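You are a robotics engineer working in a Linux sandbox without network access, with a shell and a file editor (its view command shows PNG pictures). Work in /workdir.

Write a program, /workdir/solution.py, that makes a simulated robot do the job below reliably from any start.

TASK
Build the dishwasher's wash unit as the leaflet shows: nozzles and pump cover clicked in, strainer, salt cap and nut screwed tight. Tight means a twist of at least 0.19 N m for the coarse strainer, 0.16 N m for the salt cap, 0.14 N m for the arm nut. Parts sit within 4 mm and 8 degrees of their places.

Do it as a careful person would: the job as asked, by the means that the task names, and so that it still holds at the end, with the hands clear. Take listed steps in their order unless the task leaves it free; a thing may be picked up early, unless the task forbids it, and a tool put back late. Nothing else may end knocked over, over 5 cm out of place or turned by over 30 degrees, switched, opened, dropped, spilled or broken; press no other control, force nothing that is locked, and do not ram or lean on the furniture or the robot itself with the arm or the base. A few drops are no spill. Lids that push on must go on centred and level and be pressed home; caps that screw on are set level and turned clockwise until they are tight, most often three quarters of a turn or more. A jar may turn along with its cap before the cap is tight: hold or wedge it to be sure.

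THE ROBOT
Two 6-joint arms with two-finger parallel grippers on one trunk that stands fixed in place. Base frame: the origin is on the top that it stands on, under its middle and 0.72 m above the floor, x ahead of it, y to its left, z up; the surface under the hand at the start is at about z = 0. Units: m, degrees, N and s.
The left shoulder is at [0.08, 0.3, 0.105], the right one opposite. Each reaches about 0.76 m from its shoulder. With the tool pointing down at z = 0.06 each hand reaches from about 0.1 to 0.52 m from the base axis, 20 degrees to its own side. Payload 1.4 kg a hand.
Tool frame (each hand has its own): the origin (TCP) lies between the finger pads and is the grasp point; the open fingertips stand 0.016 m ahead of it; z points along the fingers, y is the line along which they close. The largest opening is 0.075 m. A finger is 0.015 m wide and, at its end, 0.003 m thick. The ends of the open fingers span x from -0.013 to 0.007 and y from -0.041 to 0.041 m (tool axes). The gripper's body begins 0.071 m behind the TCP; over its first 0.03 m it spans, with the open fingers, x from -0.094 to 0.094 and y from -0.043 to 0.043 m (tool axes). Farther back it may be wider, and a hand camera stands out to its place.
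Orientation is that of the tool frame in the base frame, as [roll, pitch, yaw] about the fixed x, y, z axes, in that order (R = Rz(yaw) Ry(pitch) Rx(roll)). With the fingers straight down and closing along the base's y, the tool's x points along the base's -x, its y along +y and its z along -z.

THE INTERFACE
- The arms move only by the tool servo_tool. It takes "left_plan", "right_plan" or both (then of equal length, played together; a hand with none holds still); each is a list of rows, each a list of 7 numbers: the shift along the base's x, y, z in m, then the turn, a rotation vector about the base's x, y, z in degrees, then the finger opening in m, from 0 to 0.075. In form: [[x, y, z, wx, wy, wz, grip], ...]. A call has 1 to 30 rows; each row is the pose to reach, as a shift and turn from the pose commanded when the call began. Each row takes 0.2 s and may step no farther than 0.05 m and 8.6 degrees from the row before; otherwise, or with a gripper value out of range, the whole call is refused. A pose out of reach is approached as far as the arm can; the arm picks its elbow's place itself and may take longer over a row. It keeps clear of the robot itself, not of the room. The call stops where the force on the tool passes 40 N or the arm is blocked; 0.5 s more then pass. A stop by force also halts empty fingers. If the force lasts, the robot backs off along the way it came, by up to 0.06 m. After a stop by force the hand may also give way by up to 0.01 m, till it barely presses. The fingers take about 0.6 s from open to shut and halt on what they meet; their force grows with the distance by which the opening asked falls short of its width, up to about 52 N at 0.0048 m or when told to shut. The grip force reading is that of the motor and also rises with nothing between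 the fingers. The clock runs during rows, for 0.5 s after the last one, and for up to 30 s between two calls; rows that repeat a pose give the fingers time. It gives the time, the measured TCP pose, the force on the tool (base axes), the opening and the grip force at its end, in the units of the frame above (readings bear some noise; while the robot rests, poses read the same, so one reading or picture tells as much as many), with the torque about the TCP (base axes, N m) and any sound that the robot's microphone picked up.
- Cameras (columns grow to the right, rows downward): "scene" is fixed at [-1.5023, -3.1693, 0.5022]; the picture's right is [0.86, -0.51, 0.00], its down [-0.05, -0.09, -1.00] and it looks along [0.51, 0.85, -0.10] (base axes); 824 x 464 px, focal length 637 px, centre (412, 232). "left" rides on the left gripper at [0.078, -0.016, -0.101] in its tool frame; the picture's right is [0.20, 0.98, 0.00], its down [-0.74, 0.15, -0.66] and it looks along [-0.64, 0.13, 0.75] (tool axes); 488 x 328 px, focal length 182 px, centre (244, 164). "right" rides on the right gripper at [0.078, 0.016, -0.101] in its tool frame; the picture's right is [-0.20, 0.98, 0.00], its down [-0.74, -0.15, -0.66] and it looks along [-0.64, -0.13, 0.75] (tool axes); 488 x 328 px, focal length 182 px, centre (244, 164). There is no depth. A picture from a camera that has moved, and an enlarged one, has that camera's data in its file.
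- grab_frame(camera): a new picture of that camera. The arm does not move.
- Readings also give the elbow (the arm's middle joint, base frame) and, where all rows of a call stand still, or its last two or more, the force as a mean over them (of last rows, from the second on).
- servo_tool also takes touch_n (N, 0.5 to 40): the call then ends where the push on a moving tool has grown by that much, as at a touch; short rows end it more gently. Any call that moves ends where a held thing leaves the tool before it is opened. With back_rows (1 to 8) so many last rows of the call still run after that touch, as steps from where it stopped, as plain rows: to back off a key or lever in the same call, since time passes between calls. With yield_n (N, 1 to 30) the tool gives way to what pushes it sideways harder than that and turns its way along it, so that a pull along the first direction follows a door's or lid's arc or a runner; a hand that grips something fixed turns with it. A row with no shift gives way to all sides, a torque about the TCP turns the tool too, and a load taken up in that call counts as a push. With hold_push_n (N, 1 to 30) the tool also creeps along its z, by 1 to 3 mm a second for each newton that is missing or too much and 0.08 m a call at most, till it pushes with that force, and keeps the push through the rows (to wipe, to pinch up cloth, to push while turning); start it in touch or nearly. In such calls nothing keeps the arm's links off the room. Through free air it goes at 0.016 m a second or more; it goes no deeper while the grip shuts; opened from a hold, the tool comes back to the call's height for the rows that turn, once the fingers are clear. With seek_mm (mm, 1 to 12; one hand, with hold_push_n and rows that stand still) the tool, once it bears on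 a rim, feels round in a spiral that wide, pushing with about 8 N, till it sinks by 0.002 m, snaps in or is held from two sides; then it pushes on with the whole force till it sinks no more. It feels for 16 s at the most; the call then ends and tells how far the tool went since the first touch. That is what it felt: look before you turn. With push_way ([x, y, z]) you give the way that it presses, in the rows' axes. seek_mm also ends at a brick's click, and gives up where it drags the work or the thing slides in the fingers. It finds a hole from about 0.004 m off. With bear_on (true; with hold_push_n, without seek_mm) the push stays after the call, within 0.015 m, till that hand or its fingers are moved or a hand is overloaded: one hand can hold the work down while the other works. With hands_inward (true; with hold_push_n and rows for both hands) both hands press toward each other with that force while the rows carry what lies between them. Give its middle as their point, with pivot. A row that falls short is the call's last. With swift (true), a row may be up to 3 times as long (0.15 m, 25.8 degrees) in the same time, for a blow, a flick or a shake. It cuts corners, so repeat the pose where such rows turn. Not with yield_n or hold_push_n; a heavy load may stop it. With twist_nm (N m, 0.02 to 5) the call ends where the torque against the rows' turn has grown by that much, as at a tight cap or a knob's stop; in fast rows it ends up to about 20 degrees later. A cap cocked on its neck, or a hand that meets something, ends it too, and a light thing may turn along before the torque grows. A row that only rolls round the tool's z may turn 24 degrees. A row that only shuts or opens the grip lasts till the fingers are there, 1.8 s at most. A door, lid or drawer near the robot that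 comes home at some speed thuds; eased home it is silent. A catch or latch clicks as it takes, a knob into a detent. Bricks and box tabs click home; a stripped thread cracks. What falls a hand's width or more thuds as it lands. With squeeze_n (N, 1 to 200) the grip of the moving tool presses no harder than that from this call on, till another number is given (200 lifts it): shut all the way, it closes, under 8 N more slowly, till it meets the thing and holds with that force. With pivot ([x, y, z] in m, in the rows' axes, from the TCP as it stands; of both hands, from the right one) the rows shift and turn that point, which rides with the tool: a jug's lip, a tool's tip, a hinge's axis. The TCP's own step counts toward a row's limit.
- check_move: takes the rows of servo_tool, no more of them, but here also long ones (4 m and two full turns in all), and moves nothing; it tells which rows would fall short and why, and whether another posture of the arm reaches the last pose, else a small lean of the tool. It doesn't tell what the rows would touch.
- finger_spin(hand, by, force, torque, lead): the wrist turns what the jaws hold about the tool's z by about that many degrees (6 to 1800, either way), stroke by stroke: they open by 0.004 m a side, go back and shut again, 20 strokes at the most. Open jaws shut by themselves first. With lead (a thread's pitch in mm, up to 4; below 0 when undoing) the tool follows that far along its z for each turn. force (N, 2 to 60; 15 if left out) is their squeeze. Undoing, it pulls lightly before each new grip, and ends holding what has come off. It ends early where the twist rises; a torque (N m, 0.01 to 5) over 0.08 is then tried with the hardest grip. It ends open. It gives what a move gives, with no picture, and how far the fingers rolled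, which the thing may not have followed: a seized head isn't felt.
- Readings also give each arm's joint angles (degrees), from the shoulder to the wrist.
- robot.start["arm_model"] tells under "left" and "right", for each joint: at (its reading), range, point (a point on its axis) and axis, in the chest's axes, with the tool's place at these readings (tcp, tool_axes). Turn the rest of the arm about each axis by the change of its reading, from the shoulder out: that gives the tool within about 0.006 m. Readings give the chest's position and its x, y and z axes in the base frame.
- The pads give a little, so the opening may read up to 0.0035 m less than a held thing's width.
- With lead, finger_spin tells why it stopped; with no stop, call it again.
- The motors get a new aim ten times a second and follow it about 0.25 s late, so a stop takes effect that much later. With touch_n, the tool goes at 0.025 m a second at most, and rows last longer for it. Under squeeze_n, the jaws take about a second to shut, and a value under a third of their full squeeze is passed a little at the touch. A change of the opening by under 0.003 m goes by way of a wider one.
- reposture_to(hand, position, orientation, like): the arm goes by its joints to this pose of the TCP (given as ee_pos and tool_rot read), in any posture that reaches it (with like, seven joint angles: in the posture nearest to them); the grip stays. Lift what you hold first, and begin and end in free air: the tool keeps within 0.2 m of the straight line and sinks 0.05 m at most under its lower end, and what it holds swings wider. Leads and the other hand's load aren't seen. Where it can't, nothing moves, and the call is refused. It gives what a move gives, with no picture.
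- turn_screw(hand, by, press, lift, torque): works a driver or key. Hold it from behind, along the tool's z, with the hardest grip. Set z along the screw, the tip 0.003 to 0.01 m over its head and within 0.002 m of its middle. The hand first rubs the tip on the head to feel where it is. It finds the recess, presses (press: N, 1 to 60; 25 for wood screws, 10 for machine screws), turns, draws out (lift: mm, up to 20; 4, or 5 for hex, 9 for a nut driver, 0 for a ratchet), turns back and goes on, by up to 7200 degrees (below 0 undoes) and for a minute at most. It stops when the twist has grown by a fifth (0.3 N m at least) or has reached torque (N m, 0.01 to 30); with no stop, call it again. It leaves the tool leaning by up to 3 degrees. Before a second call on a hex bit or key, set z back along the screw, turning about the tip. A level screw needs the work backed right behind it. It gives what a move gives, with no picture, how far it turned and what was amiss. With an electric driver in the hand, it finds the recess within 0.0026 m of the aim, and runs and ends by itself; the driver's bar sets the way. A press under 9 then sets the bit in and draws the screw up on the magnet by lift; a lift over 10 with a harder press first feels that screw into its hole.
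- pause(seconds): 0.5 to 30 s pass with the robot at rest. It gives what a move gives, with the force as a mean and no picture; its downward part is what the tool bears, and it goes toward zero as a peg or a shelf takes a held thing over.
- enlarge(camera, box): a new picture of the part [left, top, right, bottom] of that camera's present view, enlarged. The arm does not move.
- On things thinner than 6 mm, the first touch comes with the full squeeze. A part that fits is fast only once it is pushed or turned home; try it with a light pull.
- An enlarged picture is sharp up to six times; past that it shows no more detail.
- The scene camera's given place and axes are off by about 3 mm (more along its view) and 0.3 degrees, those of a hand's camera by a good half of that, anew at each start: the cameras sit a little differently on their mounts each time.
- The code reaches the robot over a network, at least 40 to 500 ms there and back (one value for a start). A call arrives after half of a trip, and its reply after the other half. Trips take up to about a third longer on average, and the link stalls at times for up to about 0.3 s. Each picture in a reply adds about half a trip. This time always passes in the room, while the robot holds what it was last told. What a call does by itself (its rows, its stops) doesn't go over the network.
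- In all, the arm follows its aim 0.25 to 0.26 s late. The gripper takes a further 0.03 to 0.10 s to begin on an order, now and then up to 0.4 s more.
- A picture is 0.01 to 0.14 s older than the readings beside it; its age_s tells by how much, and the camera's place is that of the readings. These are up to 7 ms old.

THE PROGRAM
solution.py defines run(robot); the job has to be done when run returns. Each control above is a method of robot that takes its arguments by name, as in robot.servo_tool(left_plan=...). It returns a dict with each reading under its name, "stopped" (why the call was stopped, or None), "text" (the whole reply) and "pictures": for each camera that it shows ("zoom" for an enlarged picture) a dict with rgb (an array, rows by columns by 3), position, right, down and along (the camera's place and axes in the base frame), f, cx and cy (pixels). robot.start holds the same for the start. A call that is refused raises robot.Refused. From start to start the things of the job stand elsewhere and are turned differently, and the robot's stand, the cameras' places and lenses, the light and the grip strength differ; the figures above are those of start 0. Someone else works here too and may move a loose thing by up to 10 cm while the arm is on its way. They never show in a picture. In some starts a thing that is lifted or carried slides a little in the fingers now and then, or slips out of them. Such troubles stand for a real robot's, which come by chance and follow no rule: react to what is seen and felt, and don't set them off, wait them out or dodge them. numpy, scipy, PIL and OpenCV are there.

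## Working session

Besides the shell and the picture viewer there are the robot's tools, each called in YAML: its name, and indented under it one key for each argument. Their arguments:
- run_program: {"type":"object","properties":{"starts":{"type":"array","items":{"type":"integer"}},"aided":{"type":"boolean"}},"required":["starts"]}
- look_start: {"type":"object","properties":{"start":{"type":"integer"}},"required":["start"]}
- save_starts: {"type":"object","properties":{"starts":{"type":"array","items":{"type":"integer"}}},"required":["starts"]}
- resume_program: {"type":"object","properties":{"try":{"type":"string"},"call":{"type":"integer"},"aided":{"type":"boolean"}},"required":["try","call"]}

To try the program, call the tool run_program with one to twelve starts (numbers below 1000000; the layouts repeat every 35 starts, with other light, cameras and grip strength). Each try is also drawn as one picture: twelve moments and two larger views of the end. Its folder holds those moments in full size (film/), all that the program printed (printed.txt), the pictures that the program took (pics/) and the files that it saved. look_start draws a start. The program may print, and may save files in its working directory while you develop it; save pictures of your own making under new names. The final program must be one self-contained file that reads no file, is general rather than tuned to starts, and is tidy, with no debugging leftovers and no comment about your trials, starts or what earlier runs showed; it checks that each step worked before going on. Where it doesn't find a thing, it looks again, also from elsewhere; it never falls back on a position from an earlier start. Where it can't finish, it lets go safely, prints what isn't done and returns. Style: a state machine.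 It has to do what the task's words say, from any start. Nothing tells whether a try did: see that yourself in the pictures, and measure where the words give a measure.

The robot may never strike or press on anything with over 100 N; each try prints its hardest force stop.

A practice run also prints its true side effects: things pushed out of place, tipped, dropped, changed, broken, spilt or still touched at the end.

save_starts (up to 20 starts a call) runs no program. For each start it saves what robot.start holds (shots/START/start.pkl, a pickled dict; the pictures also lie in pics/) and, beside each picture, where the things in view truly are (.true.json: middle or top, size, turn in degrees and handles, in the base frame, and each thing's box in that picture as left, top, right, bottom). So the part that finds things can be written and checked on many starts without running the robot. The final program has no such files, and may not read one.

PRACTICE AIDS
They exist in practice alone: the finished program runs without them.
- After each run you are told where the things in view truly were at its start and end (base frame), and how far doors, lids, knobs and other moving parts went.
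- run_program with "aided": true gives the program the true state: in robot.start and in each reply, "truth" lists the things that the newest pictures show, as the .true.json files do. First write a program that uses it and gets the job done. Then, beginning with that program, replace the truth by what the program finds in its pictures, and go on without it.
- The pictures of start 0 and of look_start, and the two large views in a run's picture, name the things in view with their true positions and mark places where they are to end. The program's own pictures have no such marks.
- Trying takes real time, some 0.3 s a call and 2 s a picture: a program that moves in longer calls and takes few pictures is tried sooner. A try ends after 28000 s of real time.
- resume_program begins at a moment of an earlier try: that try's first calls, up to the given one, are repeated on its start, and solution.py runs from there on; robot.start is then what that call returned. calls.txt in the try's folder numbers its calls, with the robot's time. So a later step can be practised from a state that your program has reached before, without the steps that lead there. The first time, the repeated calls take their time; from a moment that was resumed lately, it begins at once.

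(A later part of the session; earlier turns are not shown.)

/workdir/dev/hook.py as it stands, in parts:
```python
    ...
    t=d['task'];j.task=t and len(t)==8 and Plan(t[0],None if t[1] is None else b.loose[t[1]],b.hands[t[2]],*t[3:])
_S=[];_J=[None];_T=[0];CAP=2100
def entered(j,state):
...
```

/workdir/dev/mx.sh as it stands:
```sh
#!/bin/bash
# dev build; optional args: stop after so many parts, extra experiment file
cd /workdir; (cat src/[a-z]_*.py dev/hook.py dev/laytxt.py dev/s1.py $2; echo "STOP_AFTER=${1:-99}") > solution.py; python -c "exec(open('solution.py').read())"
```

```bash
cd /workdir; export OMP_NUM_THREADS=1; sed -i 's/CAP=2100/CAP=2600/' dev/hook.py; dev/mx.sh && rm -rf /tmp/src_046 && cp -r src /tmp/src_046
```

```text
(no output)
```

run_program:
  starts: [81,70,71,73,82,85,86,88,89,92,99,104]

```text
start 81: the program ran to its end; ended at 1045 s after 879 calls; force stops 0; side effects: none; picture: runs/046_start81/film.png
truly, at the start (base frame, m): sump plate middle [0.28, -0.041, 0.062], turned -91.0 degrees; check valve middle [0.311, 0.364, 0.023], turned 161.0 degrees; pump impeller middle [0.119, 0.193, 0.014], turned 148.0 degrees; mesh sleeve middle [0.242, 0.323, 0.028], turned 152.0 degrees; arm pillar middle [0.532, 0.266, 0.031], turned 56.0 degrees; bearing ring middle [0.35, -0.29, 0.02], turned -90.0 degrees; wash arm middle [0.445, -0.03, 0.019], turned -90.0 degrees; thrust washer middle [0.35, -0.38, 0.018], turned -90.0 degrees; pump cover middle [0.125, 0.079, 0.017], turned 41.0 degrees; coarse strainer middle [0.433, 0.364, 0.038], turned -177.0 degrees; salt cap middle [0.381, 0.281, 0.019], turned 147.0 degrees; arm nut middle [0.138, -0.386, 0.011], turned 88.0 degrees; drive nozzle middle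 [0.467, -0.295, 0.011], turned 9.0 degrees; spray nozzle middle [0.321, -0.481, 0.011], turned -30.0 degrees; spray nozzle middle [0.516, -0.341, 0.011], turned -54.0 degrees; sump board middle [0.339, 0.276, 0.012], turned -88.0 degrees
truly, at the end (base frame, m): sump plate middle [0.277, -0.042, 0.062], turned -95.0 degrees; mesh sleeve middle [0.245, 0.043, 0.042], turned 46.0 degrees; arm pillar middle [0.277, -0.042, 0.053], turned -15.0 degrees; wash arm middle [0.277, -0.042, 0.099], turned -94.0 degrees; thrust washer middle [0.277, -0.042, 0.108], turned 53.0 degrees; pump cover middle [0.332, 0.028, 0.039], turned 38.0 degrees; coarse strainer middle [0.245, 0.043, 0.054], turned -105.0 degrees; salt cap middle [0.23, -0.121, 0.033], turned 104.0 degrees; arm nut middle [0.277, -0.042, 0.121], turned 18.0 degrees; spray nozzle middle [0.283, 0.043, 0.11], turned 59.0 degrees; spray nozzle middle [0.281, 0.005, 0.109], turned -84.0 degrees; drive nozzle middle [0.264, -0.204, 0.109], turned 29.0 degrees; spray nozzle middle [0.267, -0.166, 0.109], turned 64.0 degrees; spray nozzle middle [0.27, -0.128, 0.109], turned -39.0 degrees; spray nozzle middle [0.286, 0.081, 0.11], turned 40.0 degrees; drive nozzle middle [0.289, 0.119, 0.109], turned -167.0 degrees
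The wash unit is built.
built 19 calls 879 cpu 86 real 12:42 2061
144|177 TROUBLE the check valve is not where it was 0.00
627|779 BACK OFF spray nozzle 1 119.58 0.40
790|943 BACK OFF drive nozzle 1 119.66 -0.50
808|959 BACK OFF drive nozzle 2 119.47 -0.40

start 70: the program ran to its end; ended at 1315 s after 933 calls; force stops 0; side effects: none; picture: runs/046_start70/film.png
truly, at the start (base frame, m): sump plate middle [0.338, 0.007, 0.062], turned -87.0 degrees; pump impeller middle [0.402, 0.412, 0.019], turned -127.0 degrees; mesh sleeve middle [0.572, 0.288, 0.02], turned 169.0 degrees; arm pillar middle [0.369, 0.237, 0.039], turned 144.0 degrees; bearing ring middle [0.383, -0.307, 0.02], turned -91.0 degrees; wash arm middle [0.501, -0.012, 0.019], turned -85.0 degrees; thrust washer middle [0.382, -0.397, 0.018], turned -91.0 degrees; pump cover middle [0.343, 0.328, 0.025], turned 146.0 degrees; salt cap middle [0.476, 0.361, 0.019], turned 24.0 degrees; arm nut middle [0.524, -0.405, 0.011], turned 95.0 degrees; spray nozzle middle [0.362, -0.25, 0.011], turned 36.0 degrees; spray nozzle middle [0.356, -0.197, 0.011], turned 151.0 degrees; drive nozzle middle [0.42, -0.27, 0.019], turned -5.0 degrees; drive nozzle middle [0.57, -0.325, 0.011], turned 67.0 degrees; sump board middle [0.391, 0.3, 0.012], turned -90.0 degrees; nozzle board middle [0.362, -0.352, 0.01], turned -91.0 degrees
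truly, at the end (base frame, m): sump plate middle [0.335, 0.006, 0.062], turned -89.0 degrees; check valve middle [0.384, -0.068, 0.039], turned -113.0 degrees; mesh sleeve middle [0.294, 0.087, 0.042], turned 60.0 degrees; arm pillar middle [0.335, 0.005, 0.053], turned 111.0 degrees; wash arm middle [0.335, 0.005, 0.099], turned -88.0 degrees; thrust washer middle [0.335, 0.005, 0.108], turned 125.0 degrees; pump cover middle [0.382, 0.081, 0.039], turned 102.0 degrees; coarse strainer middle [0.294, 0.087, 0.054], turned 124.0 degrees; salt cap middle [0.296, -0.077, 0.033], turned 62.0 degrees; arm nut middle [0.335, 0.006, 0.121], turned -159.0 degrees; spray nozzle middle [0.334, 0.053, 0.109], turned 91.0 degrees; spray nozzle middle [0.332, 0.129, 0.109], turned 147.0 degrees; spray nozzle middle [0.337, -0.081, 0.11], turned 159.0 degrees; drive nozzle middle [0.331, 0.167, 0.109], turned 0.0 degrees; spray nozzle middle [0.338, -0.119, 0.11], turned 66.0 degrees; spray nozzle middle [0.333, 0.091, 0.109], turned 106.0 degrees
The wash unit is built.
built 19 calls 933 cpu 67 real 12:42 2642
90|129 BACK OFF mesh sleeve 1 43.84 0.10
135|191 TROUBLE the check valve is not where it was 0.00
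593|864 BACK OFF spray nozzle 1 118.29 -0.70
643|923 BACK OFF spray nozzle 1 120.88 0.00
794|1134 BACK OFF spray nozzle 1 121.17 0.30
843|1194 BACK OFF drive nozzle 1 120.98 -0.80
900|1266 BACK OFF drive nozzle 1 121.62 0.00

start 71: the program ran to its end; ended at 1161 s after 932 calls; force stops 0; side effects: none; picture: runs/046_start71/film.png
truly, at the start (base frame, m): sump plate middle [0.248, -0.18, 0.062], turned 92.0 degrees; check valve middle [0.361, 0.254, 0.023], turned 83.0 degrees; pump impeller middle [0.326, 0.197, 0.022], turned 45.0 degrees; mesh sleeve middle [0.471, 0.263, 0.028], turned 95.0 degrees; arm pillar middle [0.209, 0.099, 0.024], turned -84.0 degrees; bearing ring middle [0.4, -0.39, 0.02], turned -90.0 degrees; wash arm middle [0.455, -0.12, 0.019], turned -85.0 degrees; thrust washer middle [0.4, -0.48, 0.018], turned -90.0 degrees; pump cover middle [0.419, 0.363, 0.017], turned 97.0 degrees; coarse strainer middle [0.582, 0.2, 0.03], turned 74.0 degrees; salt cap middle [0.157, 0.109, 0.011], turned 68.0 degrees; arm nut middle [0.315, -0.589, 0.011], turned -147.0 degrees; spray nozzle middle [0.371, -0.44, 0.015], turned 89.0 degrees; drive nozzle middle [0.483, -0.468, 0.019], turned -148.0 degrees; spray nozzle middle [0.382, -0.26, 0.011], turned 88.0 degrees; spray nozzle middle [0.451, -0.458, 0.019], turned -175.0 degrees
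truly, at the end (base frame, m): sump plate middle [0.246, -0.177, 0.062], turned 90.0 degrees; check valve middle [0.197, -0.102, 0.039], turned 61.0 degrees; mesh sleeve middle [0.285, -0.259, 0.042], turned 38.0 degrees; arm pillar middle [0.246, -0.177, 0.053], turned 155.0 degrees; wash arm middle [0.246, -0.177, 0.099], turned -90.0 degrees; thrust washer middle [0.246, -0.177, 0.108], turned 73.0 degrees; pump cover middle [0.198, -0.252, 0.039], turned -53.0 degrees; coarse strainer middle [0.286, -0.259, 0.054], turned 115.0 degrees; salt cap middle [0.285, -0.095, 0.033], turned 140.0 degrees; arm nut middle [0.246, -0.177, 0.121], turned 27.0 degrees; spray nozzle middle [0.246, -0.301, 0.11], turned -83.0 degrees; spray nozzle middle [0.246, -0.225, 0.11], turned 95.0 degrees; drive nozzle middle [0.246, -0.339, 0.109], turned -128.0 degrees; nozzle board middle [0.38, -0.435, 0.01], turned -90.0 degrees; sump board middle [0.38, 0.185, 0.012], turned -90.0 degrees; tall hoop middle [0.3, -0.69, 0.064], turned -90.0 degrees
The wash unit is built.
built 19 calls 932 cpu 95 real 12:41 2351
314|405 BACK OFF pump cover 1 47.34 -0.20
319|408 BACK OFF pump cover 2 49.45 -0.10
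324|412 BACK OFF pump cover 3 53.48 -0.40
344|434 TROUBLE the arm pillar is not where it was 0.00
580|769 BACK OFF spray nozzle 1 118.53 -0.60
716|906 BACK OFF spray nozzle 1 118.54 -1.30
869|1093 BACK OFF drive nozzle 1 119.33 -0.40
886|1108 BACK OFF drive nozzle 2 118.52 -0.30

start 73: the program ran to its end; ended at 1173 s after 887 calls; force stops 0; side effects: none; picture: runs/046_start73/film.png
truly, at the start (base frame, m): sump plate middle [0.34, 0.17, 0.062], turned -90.0 degrees; arm pillar middle [0.198, 0.604, 0.031], turned 160.0 degrees; bearing ring middle [0.4, -0.09, 0.02], turned -90.0 degrees; wash arm middle [0.482, 0.164, 0.019], turned -94.0 degrees; thrust washer middle [0.4, -0.18, 0.018], turned -90.0 degrees; coarse strainer middle [0.338, 0.585, 0.038], turned -73.0 degrees; salt cap middle [0.321, 0.372, 0.017], turned -107.0 degrees; spray nozzle middle [0.31, -0.286, 0.008], turned 19.0 degrees; spray nozzle middle [0.36, -0.254, 0.007], turned -85.0 degrees; spray nozzle middle [0.452, -0.067, 0.019], turned 76.0 degrees; drive nozzle middle [0.497, -0.087, 0.019], turned -34.0 degrees; tall hoop middle [0.3, -0.39, 0.064], turned -90.0 degrees; cutlery holder middle [0.43, -0.435, 0.051], turned 0.0 degrees; low hoop middle [0.3, -0.424, 0.048], turned -90.0 degrees; arm rest middle [0.482, 0.164, 0.006], turned -94.0 degrees; low hoop middle [0.3, -0.458, 0.048], turned -90.0 degrees
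truly, at the end (base frame, m): sump plate middle [0.339, 0.168, 0.062], turned -92.0 degrees; mesh sleeve middle [0.301, 0.251, 0.042], turned -155.0 degrees; arm pillar middle [0.338, 0.168, 0.053], turned 10.0 degrees; wash arm middle [0.339, 0.169, 0.099], turned -90.0 degrees; pump cover middle [0.389, 0.242, 0.039], turned -91.0 degrees; coarse strainer middle [0.301, 0.251, 0.054], turned 20.0 degrees; salt cap middle [0.296, 0.088, 0.033], turned 170.0 degrees; arm nut middle [0.339, 0.168, 0.121], turned 72.0 degrees; spray nozzle middle [0.339, 0.293, 0.109], turned -67.0 degrees; spray nozzle middle [0.338, 0.121, 0.109], turned -55.0 degrees; drive nozzle middle [0.338, 0.007, 0.109], turned 1.0 degrees; spray nozzle middle [0.338, 0.083, 0.11], turned 44.0 degrees; spray nozzle middle [0.338, 0.045, 0.109], turned 160.0 degrees; drive nozzle middle [0.339, 0.331, 0.109], turned -10.0 degrees; tall hoop middle [0.3, -0.39, 0.064], turned -90.0 degrees; tall hoop middle [0.3, -0.492, 0.064], turned -90.0 degrees
The wash unit is built.
built 19 calls 887 cpu 93 real 12:41 2423
636|848 BACK OFF spray nozzle 1 119.94 -0.30
759|1022 BACK OFF spray nozzle 1 117.09 -0.50
820|1094 BACK OFF drive nozzle 1 118.03 -0.10

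start 82: the program ran to its end; ended at 1924 s after 1444 calls; force stops 0; side effects: none; picture: runs/046_start82/film.png
truly, at the start (base frame, m): sump plate middle [0.255, -0.147, 0.062], turned -89.0 degrees; check valve middle [0.432, 0.154, 0.023], turned 1.0 degrees; pump impeller middle [0.092, 0.151, 0.014], turned -78.0 degrees; mesh sleeve middle [0.255, 0.221, 0.028], turned 86.0 degrees; arm pillar middle [0.321, 0.253, 0.039], turned 9.0 degrees; bearing ring middle [0.266, -0.381, 0.02], turned -90.0 degrees; wash arm middle [0.395, -0.13, 0.019], turned -90.0 degrees; thrust washer middle [0.266, -0.471, 0.018], turned -90.0 degrees; pump cover middle [0.31, 0.058, 0.022], turned -89.0 degrees; coarse strainer middle [0.108, 0.079, 0.03], turned -5.0 degrees; salt cap middle [0.041, -0.124, 0.011], turned -58.0 degrees; arm nut middle [0.275, -0.582, 0.011], turned 53.0 degrees; spray nozzle middle [0.429, -0.52, 0.008], turned -95.0 degrees; spray nozzle middle [0.123, -0.145, 0.011], turned 61.0 degrees; spray nozzle middle [0.449, -0.359, 0.011], turned 92.0 degrees; drive nozzle middle [0.12, -0.098, 0.011], turned 90.0 degrees
truly, at the end (base frame, m): sump plate middle [0.254, -0.149, 0.062], turned -93.0 degrees; mesh sleeve middle [0.218, -0.066, 0.042], turned -52.0 degrees; arm pillar middle [0.254, -0.149, 0.053], turned -78.0 degrees; wash arm middle [0.254, -0.15, 0.099], turned 77.0 degrees; thrust washer middle [0.254, -0.149, 0.108], turned -118.0 degrees; pump cover middle [0.305, -0.076, 0.039], turned -81.0 degrees; coarse strainer middle [0.218, -0.065, 0.054], turned 155.0 degrees; salt cap middle [0.21, -0.229, 0.033], turned 167.0 degrees; arm nut middle [0.254, -0.149, 0.121], turned -102.0 degrees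; spray nozzle middle [0.283, -0.029, 0.109], turned -163.0 degrees; spray nozzle middle [0.243, -0.196, 0.109], turned 151.0 degrees; spray nozzle middle [0.265, -0.103, 0.109], turned -70.0 degrees; drive nozzle middle [0.206, -0.314, 0.117], turned 90.0 degrees; spray nozzle middle [0.234, -0.233, 0.109], turned 77.0 degrees; spray nozzle middle [0.225, -0.27, 0.109], turned 37.0 degrees; spray nozzle middle [0.274, -0.066, 0.109], turned -121.0 degrees
Not done: drive nozzle (no drive nozzle is to be found).
built 18 calls 1444 cpu 150 real 12:42 3338
549|722 BACK OFF spray nozzle 1 119.57 0.50
623|801 BACK OFF spray nozzle 1 119.58 -0.10
644|822 BACK OFF spray nozzle 2 119.00 0.40
664|842 BACK OFF spray nozzle 3 119.04 -0.20
682|868 BACK OFF spray nozzle 4 118.87 -0.20
753|937 BACK OFF spray nozzle 1 118.10 -0.70
878|1099 BACK OFF drive nozzle 1 120.24 -3.10
932|1150 BACK OFF drive nozzle 1 127.86 -1.20

start 85: the program ran to its end; ended at 1056 s after 815 calls; force stops 0; side effects: none; picture: runs/046_start85/film.png
truly, at the start (base frame, m): sump plate middle [0.268, -0.154, 0.062], turned -58.0 degrees; check valve middle [0.489, 0.176, 0.023], turned 51.0 degrees; pump impeller middle [0.392, 0.042, 0.014], turned 3.0 degrees; mesh sleeve middle [0.252, 0.293, 0.024], turned 30.0 degrees; arm pillar middle [0.43, 0.163, 0.039], turned -13.0 degrees; wash arm middle [0.492, -0.125, 0.019], turned -87.0 degrees; thrust washer middle [0.397, -0.479, 0.018], turned -91.0 degrees; pump cover middle [0.18, 0.194, 0.017], turned 152.0 degrees; coarse strainer middle [0.389, 0.374, 0.03], turned 111.0 degrees; arm nut middle [0.386, -0.601, 0.011], turned -80.0 degrees; spray nozzle middle [0.435, -0.556, 0.011], turned 11.0 degrees;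 spray nozzle middle [0.19, -0.43, 0.011], turned 61.0 degrees; drive nozzle middle [0.2, -0.492, 0.007], turned 80.0 degrees; spray nozzle middle [0.22, -0.365, 0.011], turned 32.0 degrees; spray nozzle middle [0.315, -0.584, 0.011], turned -165.0 degrees; spray nozzle middle [0.52, -0.476, 0.011], turned 70.0 degrees
truly, at the end (base frame, m): sump plate middle [0.268, -0.155, 0.062], turned -58.0 degrees; check valve middle [0.348, -0.193, 0.039], turned 68.0 degrees; mesh sleeve middle [0.191, -0.106, 0.042], turned 39.0 degrees; arm pillar middle [0.268, -0.155, 0.053], turned -84.0 degrees; wash arm middle [0.268, -0.155, 0.099], turned -59.0 degrees; thrust washer middle [0.268, -0.155, 0.108], turned 145.0 degrees; pump cover middle [0.269, -0.066, 0.039], turned 67.0 degrees; coarse strainer middle [0.191, -0.106, 0.054], turned 177.0 degrees; salt cap middle [0.278, -0.245, 0.033], turned 115.0 degrees; arm nut middle [0.268, -0.155, 0.121], turned 92.0 degrees; spray nozzle middle [0.333, -0.26, 0.109], turned -20.0 degrees; spray nozzle middle [0.243, -0.114, 0.109], turned 177.0 degrees; drive nozzle middle [0.184, -0.016, 0.11], turned -41.0 degrees; spray nozzle middle [0.313, -0.228, 0.109], turned 118.0 degrees; spray nozzle middle [0.223, -0.081, 0.109], turned -81.0 degrees; spray nozzle middle [0.203, -0.049, 0.109], turned 158.0 degrees
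The wash unit is built.
built 19 calls 815 cpu 75 real 12:42 1997
531|719 BACK OFF spray nozzle 1 117.53 -1.20
657|865 BACK OFF spray nozzle 1 118.47 0.00
780|1016 BACK OFF drive nozzle 1 117.97 -0.40

start 86: the program ran to its end; ended at 1530 s after 916 calls; force stops 0; side effects: none; picture: runs/046_start86/film.png
truly, at the start (base frame, m): sump plate middle [0.292, -0.023, 0.062], turned 124.0 degrees; check valve middle [0.399, 0.293, 0.023], turned -13.0 degrees; mesh sleeve middle [0.221, 0.382, 0.02], turned 106.0 degrees; arm pillar middle [0.347, 0.438, 0.031], turned -118.0 degrees; bearing ring middle [0.4, -0.29, 0.02], turned -90.0 degrees; wash arm middle [0.509, -0.028, 0.019], turned -93.0 degrees; thrust washer middle [0.4, -0.38, 0.018], turned -90.0 degrees; pump cover middle [0.24, 0.299, 0.022], turned 13.0 degrees; coarse strainer middle [0.503, 0.384, 0.038], turned 57.0 degrees; salt cap middle [0.577, 0.276, 0.011], turned -116.0 degrees; arm nut middle [0.501, -0.265, 0.019], turned -41.0 degrees; spray nozzle middle [0.306, -0.493, 0.011], turned -28.0 degrees; spray nozzle middle [0.451, -0.395, 0.019], turned 33.0 degrees; spray nozzle middle [0.442, -0.208, 0.011], turned 94.0 degrees; spray nozzle middle [0.529, -0.384, 0.011], turned 170.0 degrees; sump board middle [0.38, 0.285, 0.012], turned -90.0 degrees
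truly, at the end (base frame, m): sump plate middle [0.291, -0.019, 0.062], turned 119.0 degrees; check valve middle [0.213, 0.024, 0.039], turned -87.0 degrees; mesh sleeve middle [0.366, -0.071, 0.042], turned -33.0 degrees; arm pillar middle [0.292, -0.019, 0.053], turned -171.0 degrees; wash arm middle [0.291, -0.019, 0.099], turned -73.0 degrees; thrust washer middle [0.291, -0.019, 0.108], turned -64.0 degrees; pump cover middle [0.285, -0.108, 0.039], turned -117.0 degrees; coarse strainer middle [0.366, -0.071, 0.054], turned 162.0 degrees; salt cap middle [0.287, 0.072, 0.033], turned -101.0 degrees; arm nut middle [0.291, -0.019, 0.121], turned 99.0 degrees; spray nozzle middle [0.277, 0.027, 0.109], turned 87.0 degrees; spray nozzle middle [0.122, -0.021, 0.007], turned 165.0 degrees; spray nozzle middle [0.328, -0.137, 0.109], turned 66.0 degrees; drive nozzle middle [0.142, -0.11, 0.011], turned 56.0 degrees; spray nozzle middle [0.265, 0.063, 0.109], turned 151.0 degrees; spray nozzle middle [0.317, -0.101, 0.109], turned -111.0 degrees
Not done: spray nozzle, drive nozzle, drive nozzle (the fingers met something on their way down).
built 16 calls 916 cpu 227 real 12:42 2425
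547|826 BACK OFF spray nozzle 1 107.64 -7.50
553|830 TROUBLE check failed spray nozzle 0.73 [0.2 0.4 1.6] 0.31
573|856 TROUBLE the spray nozzle is not where it was 0.00
716|1065 BACK OFF spray nozzle 1 116.61 -0.90
746|1113 TROUBLE GRIP the fingers met something on their way down
753|1130 TROUBLE GRIP the fingers met something on their way down
759|1146 TROUBLE GRIP the fingers met something on their way down
766|1161 TROUBLE GRIP the fingers met something on their way down

start 88: the program ran to its end; ended at 1371 s after 838 calls; force stops 0; side effects: none; picture: runs/046_start88/film.png
truly, at the start (base frame, m): sump plate middle [0.244, -0.006, 0.062], turned -24.0 degrees; check valve middle [0.495, 0.321, 0.023], turned -148.0 degrees; mesh sleeve middle [0.464, 0.399, 0.026], turned 36.0 degrees; arm pillar middle [0.369, 0.329, 0.039], turned -127.0 degrees; bearing ring middle [0.4, -0.29, 0.02], turned -90.0 degrees; wash arm middle [0.472, -0.036, 0.019], turned -95.0 degrees; thrust washer middle [0.4, -0.38, 0.018], turned -90.0 degrees; pump cover middle [0.428, 0.214, 0.025], turned 108.0 degrees; coarse strainer middle [0.334, 0.47, 0.03], turned 123.0 degrees; salt cap middle [0.521, 0.218, 0.015], turned -41.0 degrees; arm nut middle [0.544, -0.399, 0.011], turned -124.0 degrees; spray nozzle middle [0.323, -0.49, 0.007], turned 0.0 degrees; spray nozzle middle [0.336, -0.189, 0.011], turned 108.0 degrees; drive nozzle middle [0.472, -0.403, 0.019], turned -171.0 degrees; spray nozzle middle [0.539, -0.325, 0.011], turned 49.0 degrees; drive nozzle middle [0.302, -0.484, 0.011], turned 73.0 degrees
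truly, at the end (base frame, m): sump plate middle [0.245, -0.009, 0.062], turned -28.0 degrees; mesh sleeve middle [0.154, -0.007, 0.042], turned -115.0 degrees; wash arm middle [0.245, -0.009, 0.099], turned 153.0 degrees; coarse strainer middle [0.154, -0.007, 0.054], turned -142.0 degrees; salt cap middle [0.299, -0.082, 0.033], turned -123.0 degrees; arm nut middle [0.245, -0.009, 0.121], turned 28.0 degrees; spray nozzle middle [0.288, -0.031, 0.109], turned 112.0 degrees; spray nozzle middle [0.356, -0.066, 0.109], turned 1.0 degrees; drive nozzle middle [0.389, -0.083, 0.109], turned -141.0 degrees; spray nozzle middle [0.322, -0.049, 0.109], turned 116.0 degrees; tall hoop middle [0.3, -0.59, 0.064], turned -90.0 degrees; sump board middle [0.375, 0.279, 0.012], turned -87.0 degrees; nozzle board middle [0.38, -0.335, 0.01], turned -90.0 degrees; low hoop middle [0.3, -0.624, 0.048], turned -90.0 degrees; low hoop middle [0.3, -0.658, 0.048], turned -90.0 degrees; tall hoop middle [0.3, -0.692, 0.064], turned -90.0 degrees
The wash unit is built.
built 19 calls 838 cpu 73 real 12:41 2637
622|1042 BACK OFF spray nozzle 1 119.55 0.70
724|1200 BACK OFF spray nozzle 1 116.30 -0.60
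805|1320 BACK OFF drive nozzle 1 119.78 -0.80

start 89: the program ran to its end; ended at 1188 s after 866 calls; force stops 0; side effects: none; picture: runs/046_start89/film.png
truly, at the start (base frame, m): sump plate middle [0.218, -0.055, 0.062], turned 174.0 degrees; check valve middle [0.436, -0.043, 0.015], turned -121.0 degrees; pump impeller middle [0.428, 0.038, 0.014], turned -114.0 degrees; mesh sleeve middle [0.173, 0.227, 0.02], turned 99.0 degrees; arm pillar middle [0.096, 0.103, 0.031], turned 86.0 degrees; bearing ring middle [0.4, -0.39, 0.02], turned -90.0 degrees; wash arm middle [0.509, -0.118, 0.019], turned -95.0 degrees; thrust washer middle [0.4, -0.48, 0.018], turned -90.0 degrees; pump cover middle [0.57, 0.17, 0.017], turned 148.0 degrees; coarse strainer middle [0.572, 0.333, 0.03], turned -137.0 degrees; salt cap middle [0.44, 0.381, 0.011], turned -78.0 degrees; arm nut middle [0.362, -0.195, 0.011], turned -178.0 degrees; spray nozzle middle [0.423, -0.565, 0.011], turned 177.0 degrees; spray nozzle middle [0.316, -0.239, 0.011], turned 31.0 degrees; drive nozzle middle [0.473, -0.309, 0.011], turned -164.0 degrees; spray nozzle middle [0.456, -0.458, 0.019], turned 133.0 degrees
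truly, at the end (base frame, m): sump plate middle [0.218, -0.053, 0.062], turned 173.0 degrees; mesh sleeve middle [0.304, -0.024, 0.042], turned 131.0 degrees; bearing ring middle [0.218, -0.053, 0.088], turned 36.0 degrees; wash arm middle [0.218, -0.053, 0.099], turned 172.0 degrees; thrust washer middle [0.218, -0.053, 0.108], turned 172.0 degrees; pump cover middle [0.286, -0.11, 0.039], turned 79.0 degrees; coarse strainer middle [0.304, -0.024, 0.054], turned -50.0 degrees; salt cap middle [0.142, -0.003, 0.033], turned -152.0 degrees; arm nut middle [0.218, -0.053, 0.121], turned -75.0 degrees; spray nozzle middle [0.095, -0.037, 0.109], turned 84.0 degrees; drive nozzle middle [0.057, -0.032, 0.109], turned 144.0 degrees; spray nozzle middle [0.132, -0.042, 0.11], turned -142.0 degrees; spray nozzle middle [0.303, -0.065, 0.11], turned 60.0 degrees; drive nozzle middle [0.378, -0.075, 0.109], turned -7.0 degrees; nozzle board middle [0.382, -0.436, 0.01], turned -90.0 degrees; sump board middle [0.38, 0.185, 0.012], turned -90.0 degrees
The wash unit is built.
built 19 calls 866 cpu 86 real 12:42 2331
619|863 BACK OFF spray nozzle 1 117.11 0.20
795|1090 BACK OFF drive nozzle 1 118.07 -0.90
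811|1105 BACK OFF drive nozzle 2 116.24 -0.40
834|1131 BACK OFF drive nozzle 3 117.59 -0.60

start 92: the program ran to its end; ended at 1216 s after 907 calls; force stops 0; side effects: none; picture: runs/046_start92/film.png
truly, at the start (base frame, m): sump plate middle [0.347, 0.009, 0.062], turned -88.0 degrees; check valve middle [0.411, 0.355, 0.023], turned -41.0 degrees; bearing ring middle [0.4, -0.29, 0.02], turned -90.0 degrees; wash arm middle [0.51, -0.021, 0.019], turned -88.0 degrees; thrust washer middle [0.4, -0.38, 0.018], turned -90.0 degrees; pump cover middle [0.194, 0.164, 0.017], turned 94.0 degrees; coarse strainer middle [0.393, 0.248, 0.038], turned 20.0 degrees; salt cap middle [0.456, 0.49, 0.011], turned 101.0 degrees; arm nut middle [0.467, -0.42, 0.019], turned -91.0 degrees; spray nozzle middle [0.432, -0.466, 0.011], turned -11.0 degrees; spray nozzle middle [0.358, -0.193, 0.007], turned -15.0 degrees; spray nozzle middle [0.463, -0.279, 0.019], turned -179.0 degrees; sump board middle [0.4, 0.281, 0.012], turned -91.0 degrees; nozzle board middle [0.38, -0.335, 0.01], turned -90.0 degrees; tall hoop middle [0.3, -0.59, 0.064], turned -90.0 degrees; arm rest middle [0.51, -0.021, 0.006], turned -88.0 degrees
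truly, at the end (base frame, m): sump plate middle [0.345, 0.008, 0.062], turned -90.0 degrees; check valve middle [0.393, -0.067, 0.039], turned -43.0 degrees; mesh sleeve middle [0.305, 0.089, 0.042], turned -103.0 degrees; wash arm middle [0.345, 0.008, 0.099], turned -89.0 degrees; thrust washer middle [0.345, 0.008, 0.108], turned 107.0 degrees; pump cover middle [0.393, 0.083, 0.039], turned 84.0 degrees; coarse strainer middle [0.305, 0.089, 0.054], turned 138.0 degrees; salt cap middle [0.305, -0.075, 0.033], turned 98.0 degrees; arm nut middle [0.345, 0.008, 0.121], turned 3.0 degrees; spray nozzle middle [0.343, 0.094, 0.109], turned -25.0 degrees; spray nozzle middle [0.342, 0.132, 0.109], turned 178.0 degrees; drive nozzle middle [0.349, -0.154, 0.109], turned -74.0 degrees; spray nozzle middle [0.344, 0.056, 0.109], turned -174.0 degrees; spray nozzle middle [0.348, -0.116, 0.109], turned -146.0 degrees; spray nozzle middle [0.347, -0.078, 0.109], turned 153.0 degrees; drive nozzle middle [0.341, 0.17, 0.109], turned -174.0 degrees
The wash unit is built.
built 19 calls 907 cpu 101 real 12:42 2366
563|749 BACK OFF spray nozzle 1 118.23 -0.80
670|879 BACK OFF spray nozzle 1 120.64 0.90
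678|889 BACK OFF spray nozzle 2 120.46 0.10
697|915 BACK OFF spray nozzle 3 118.57 -0.40
766|1019 TROUBLE the spray nozzle is not where it was 0.00

start 99: the program ran to its end; ended at 1079 s after 898 calls; force stops 0; side effects: none; picture: runs/046_start99/film.png
truly, at the start (base frame, m): sump plate middle [0.34, -0.13, 0.062], turned -90.0 degrees; pump impeller middle [0.062, 0.161, 0.014], turned -162.0 degrees; mesh sleeve middle [0.158, 0.151, 0.02], turned 61.0 degrees; arm pillar middle [0.583, 0.114, 0.031], turned 42.0 degrees; bearing ring middle [0.312, -0.421, 0.02], turned -95.0 degrees; wash arm middle [0.495, -0.13, 0.019], turned -90.0 degrees; thrust washer middle [0.305, -0.511, 0.018], turned -95.0 degrees; pump cover middle [0.481, 0.163, 0.025], turned 153.0 degrees; coarse strainer middle [0.395, 0.156, 0.038], turned 80.0 degrees; salt cap middle [0.339, 0.251, 0.019], turned -70.0 degrees; arm nut middle [0.362, -0.441, 0.019], turned 155.0 degrees; spray nozzle middle [0.439, -0.308, 0.011], turned 22.0 degrees; spray nozzle middle [0.369, -0.291, 0.011], turned -6.0 degrees; drive nozzle middle [0.387, -0.526, 0.019], turned -83.0 degrees; spray nozzle middle [0.449, -0.186, 0.011], turned -78.0 degrees; sump board middle [0.39, 0.18, 0.012], turned -85.0 degrees
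truly, at the end (base frame, m): sump plate middle [0.337, -0.13, 0.062], turned -94.0 degrees; mesh sleeve middle [0.303, -0.045, 0.042], turned 13.0 degrees; arm pillar middle [0.337, -0.13, 0.053], turned -4.0 degrees; wash arm middle [0.337, -0.13, 0.099], turned -94.0 degrees; thrust washer middle [0.337, -0.13, 0.108], turned 123.0 degrees; pump cover middle [0.39, -0.059, 0.039], turned 160.0 degrees; coarse strainer middle [0.303, -0.045, 0.054], turned -162.0 degrees; salt cap middle [0.291, -0.209, 0.033], turned -51.0 degrees; arm nut middle [0.337, -0.13, 0.121], turned -87.0 degrees; spray nozzle middle [0.331, -0.216, 0.11], turned 4.0 degrees; spray nozzle middle [0.329, -0.254, 0.11], turned -103.0 degrees; spray nozzle middle [0.34, -0.082, 0.11], turned -134.0 degrees; drive nozzle middle [0.347, 0.032, 0.109], turned -161.0 degrees; spray nozzle middle [0.344, -0.006, 0.109], turned 90.0 degrees; spray nozzle middle [0.342, -0.044, 0.109], turned -114.0 degrees; nozzle board middle [0.292, -0.464, 0.01], turned -100.0 degrees
The wash unit is built.
built 19 calls 898 cpu 86 real 12:41 2256
561|674 BACK OFF spray nozzle 1 118.51 -0.30
758|910 BACK OFF spray nozzle 1 119.45 -0.40
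865|1040 BACK OFF drive nozzle 1 109.80 -3.20
871|1044 TROUBLE check failed drive nozzle 0.73 [ 0.3 -0.   1.7] 1.27

start 104: the program ran to its end; ended at 1068 s after 804 calls; force stops 0; side effects: none; picture: runs/046_start104/film.png
truly, at the start (base frame, m): sump plate middle [0.207, -0.087, 0.062], turned -8.0 degrees; pump impeller middle [0.55, 0.265, 0.02], turned -161.0 degrees; mesh sleeve middle [0.167, 0.399, 0.02], turned 79.0 degrees; bearing ring middle [0.4, -0.29, 0.02], turned -90.0 degrees; wash arm middle [0.482, -0.035, 0.019], turned -83.0 degrees; thrust washer middle [0.4, -0.38, 0.018], turned -90.0 degrees; pump cover middle [0.449, 0.387, 0.025], turned 12.0 degrees; coarse strainer middle [0.533, 0.372, 0.038], turned 16.0 degrees; salt cap middle [0.142, 0.121, 0.011], turned 59.0 degrees; arm nut middle [0.58, -0.315, 0.011], turned -151.0 degrees; spray nozzle middle [0.561, -0.276, 0.007], turned 45.0 degrees; spray nozzle middle [0.362, -0.48, 0.011], turned -90.0 degrees; spray nozzle middle [0.389, -0.208, 0.011], turned 155.0 degrees; spray nozzle middle [0.438, -0.437, 0.011], turned -139.0 degrees; spray nozzle middle [0.485, -0.337, 0.019], turned -26.0 degrees; spray nozzle middle [0.293, -0.493, 0.011], turned 152.0 degrees
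truly, at the end (base frame, m): sump plate middle [0.206, -0.091, 0.062], turned -10.0 degrees; check valve middle [0.288, -0.057, 0.039], turned -84.0 degrees; mesh sleeve middle [0.119, -0.115, 0.042], turned 17.0 degrees; bearing ring middle [0.206, -0.091, 0.088], turned -104.0 degrees; wash arm middle [0.206, -0.091, 0.099], turned 170.0 degrees; thrust washer middle [0.206, -0.091, 0.108], turned -22.0 degrees; pump cover middle [0.141, -0.03, 0.039], turned -102.0 degrees; coarse strainer middle [0.119, -0.115, 0.054], turned 86.0 degrees; salt cap middle [0.28, -0.145, 0.033], turned 154.0 degrees; spray nozzle middle [0.084, -0.068, 0.11], turned 33.0 degrees; spray nozzle middle [0.291, -0.106, 0.109], turned 121.0 degrees; spray nozzle middle [0.253, -0.099, 0.109], turned 153.0 degrees; drive nozzle middle [0.047, -0.061, 0.109], turned -20.0 degrees; spray nozzle middle [0.122, -0.075, 0.11], turned -103.0 degrees; spray nozzle middle [0.328, -0.113, 0.109], turned 5.0 degrees; tall hoop middle [0.3, -0.59, 0.064], turned -90.0 degrees
The wash unit is built.
built 19 calls 804 cpu 71 real 12:42 2118
156|214 BACK OFF check valve 1 46.01 -0.80
652|890 BACK OFF spray nozzle 1 119.93 0.00
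673|915 TROUBLE GRIP the fingers met something on their way down
702|952 BACK OFF spray nozzle 1 119.82 -0.60
775|1035 BACK OFF drive nozzle 1 118.63 -1.10
```

```bash
cd /workdir && ls && ls src && wc -l src/*.py && ls -d */046* 2>/dev/null | head -20
```

```text
dev
pics
resume.txt
runs
shots
solution.py
src
start0
a_base.py
b_arm.py
c_shapes.py
d_vision.py
e_plan.py
f_hand.py
g_find.py
h_bench.py
i_grasps.py
j_job.py
   103 src/a_base.py
   145 src/b_arm.py
   259 src/c_shapes.py
   170 src/d_vision.py
   119 src/e_plan.py
   267 src/f_hand.py
   269 src/g_find.py
   415 src/h_bench.py
   255 src/i_grasps.py
   529 src/j_job.py
  2531 total
runs/046_start104
runs/046_start70
runs/046_start71
runs/046_start73
runs/046_start81
runs/046_start82
runs/046_start85
runs/046_start86
runs/046_start88
runs/046_start89
runs/046_start92
runs/046_start99
```

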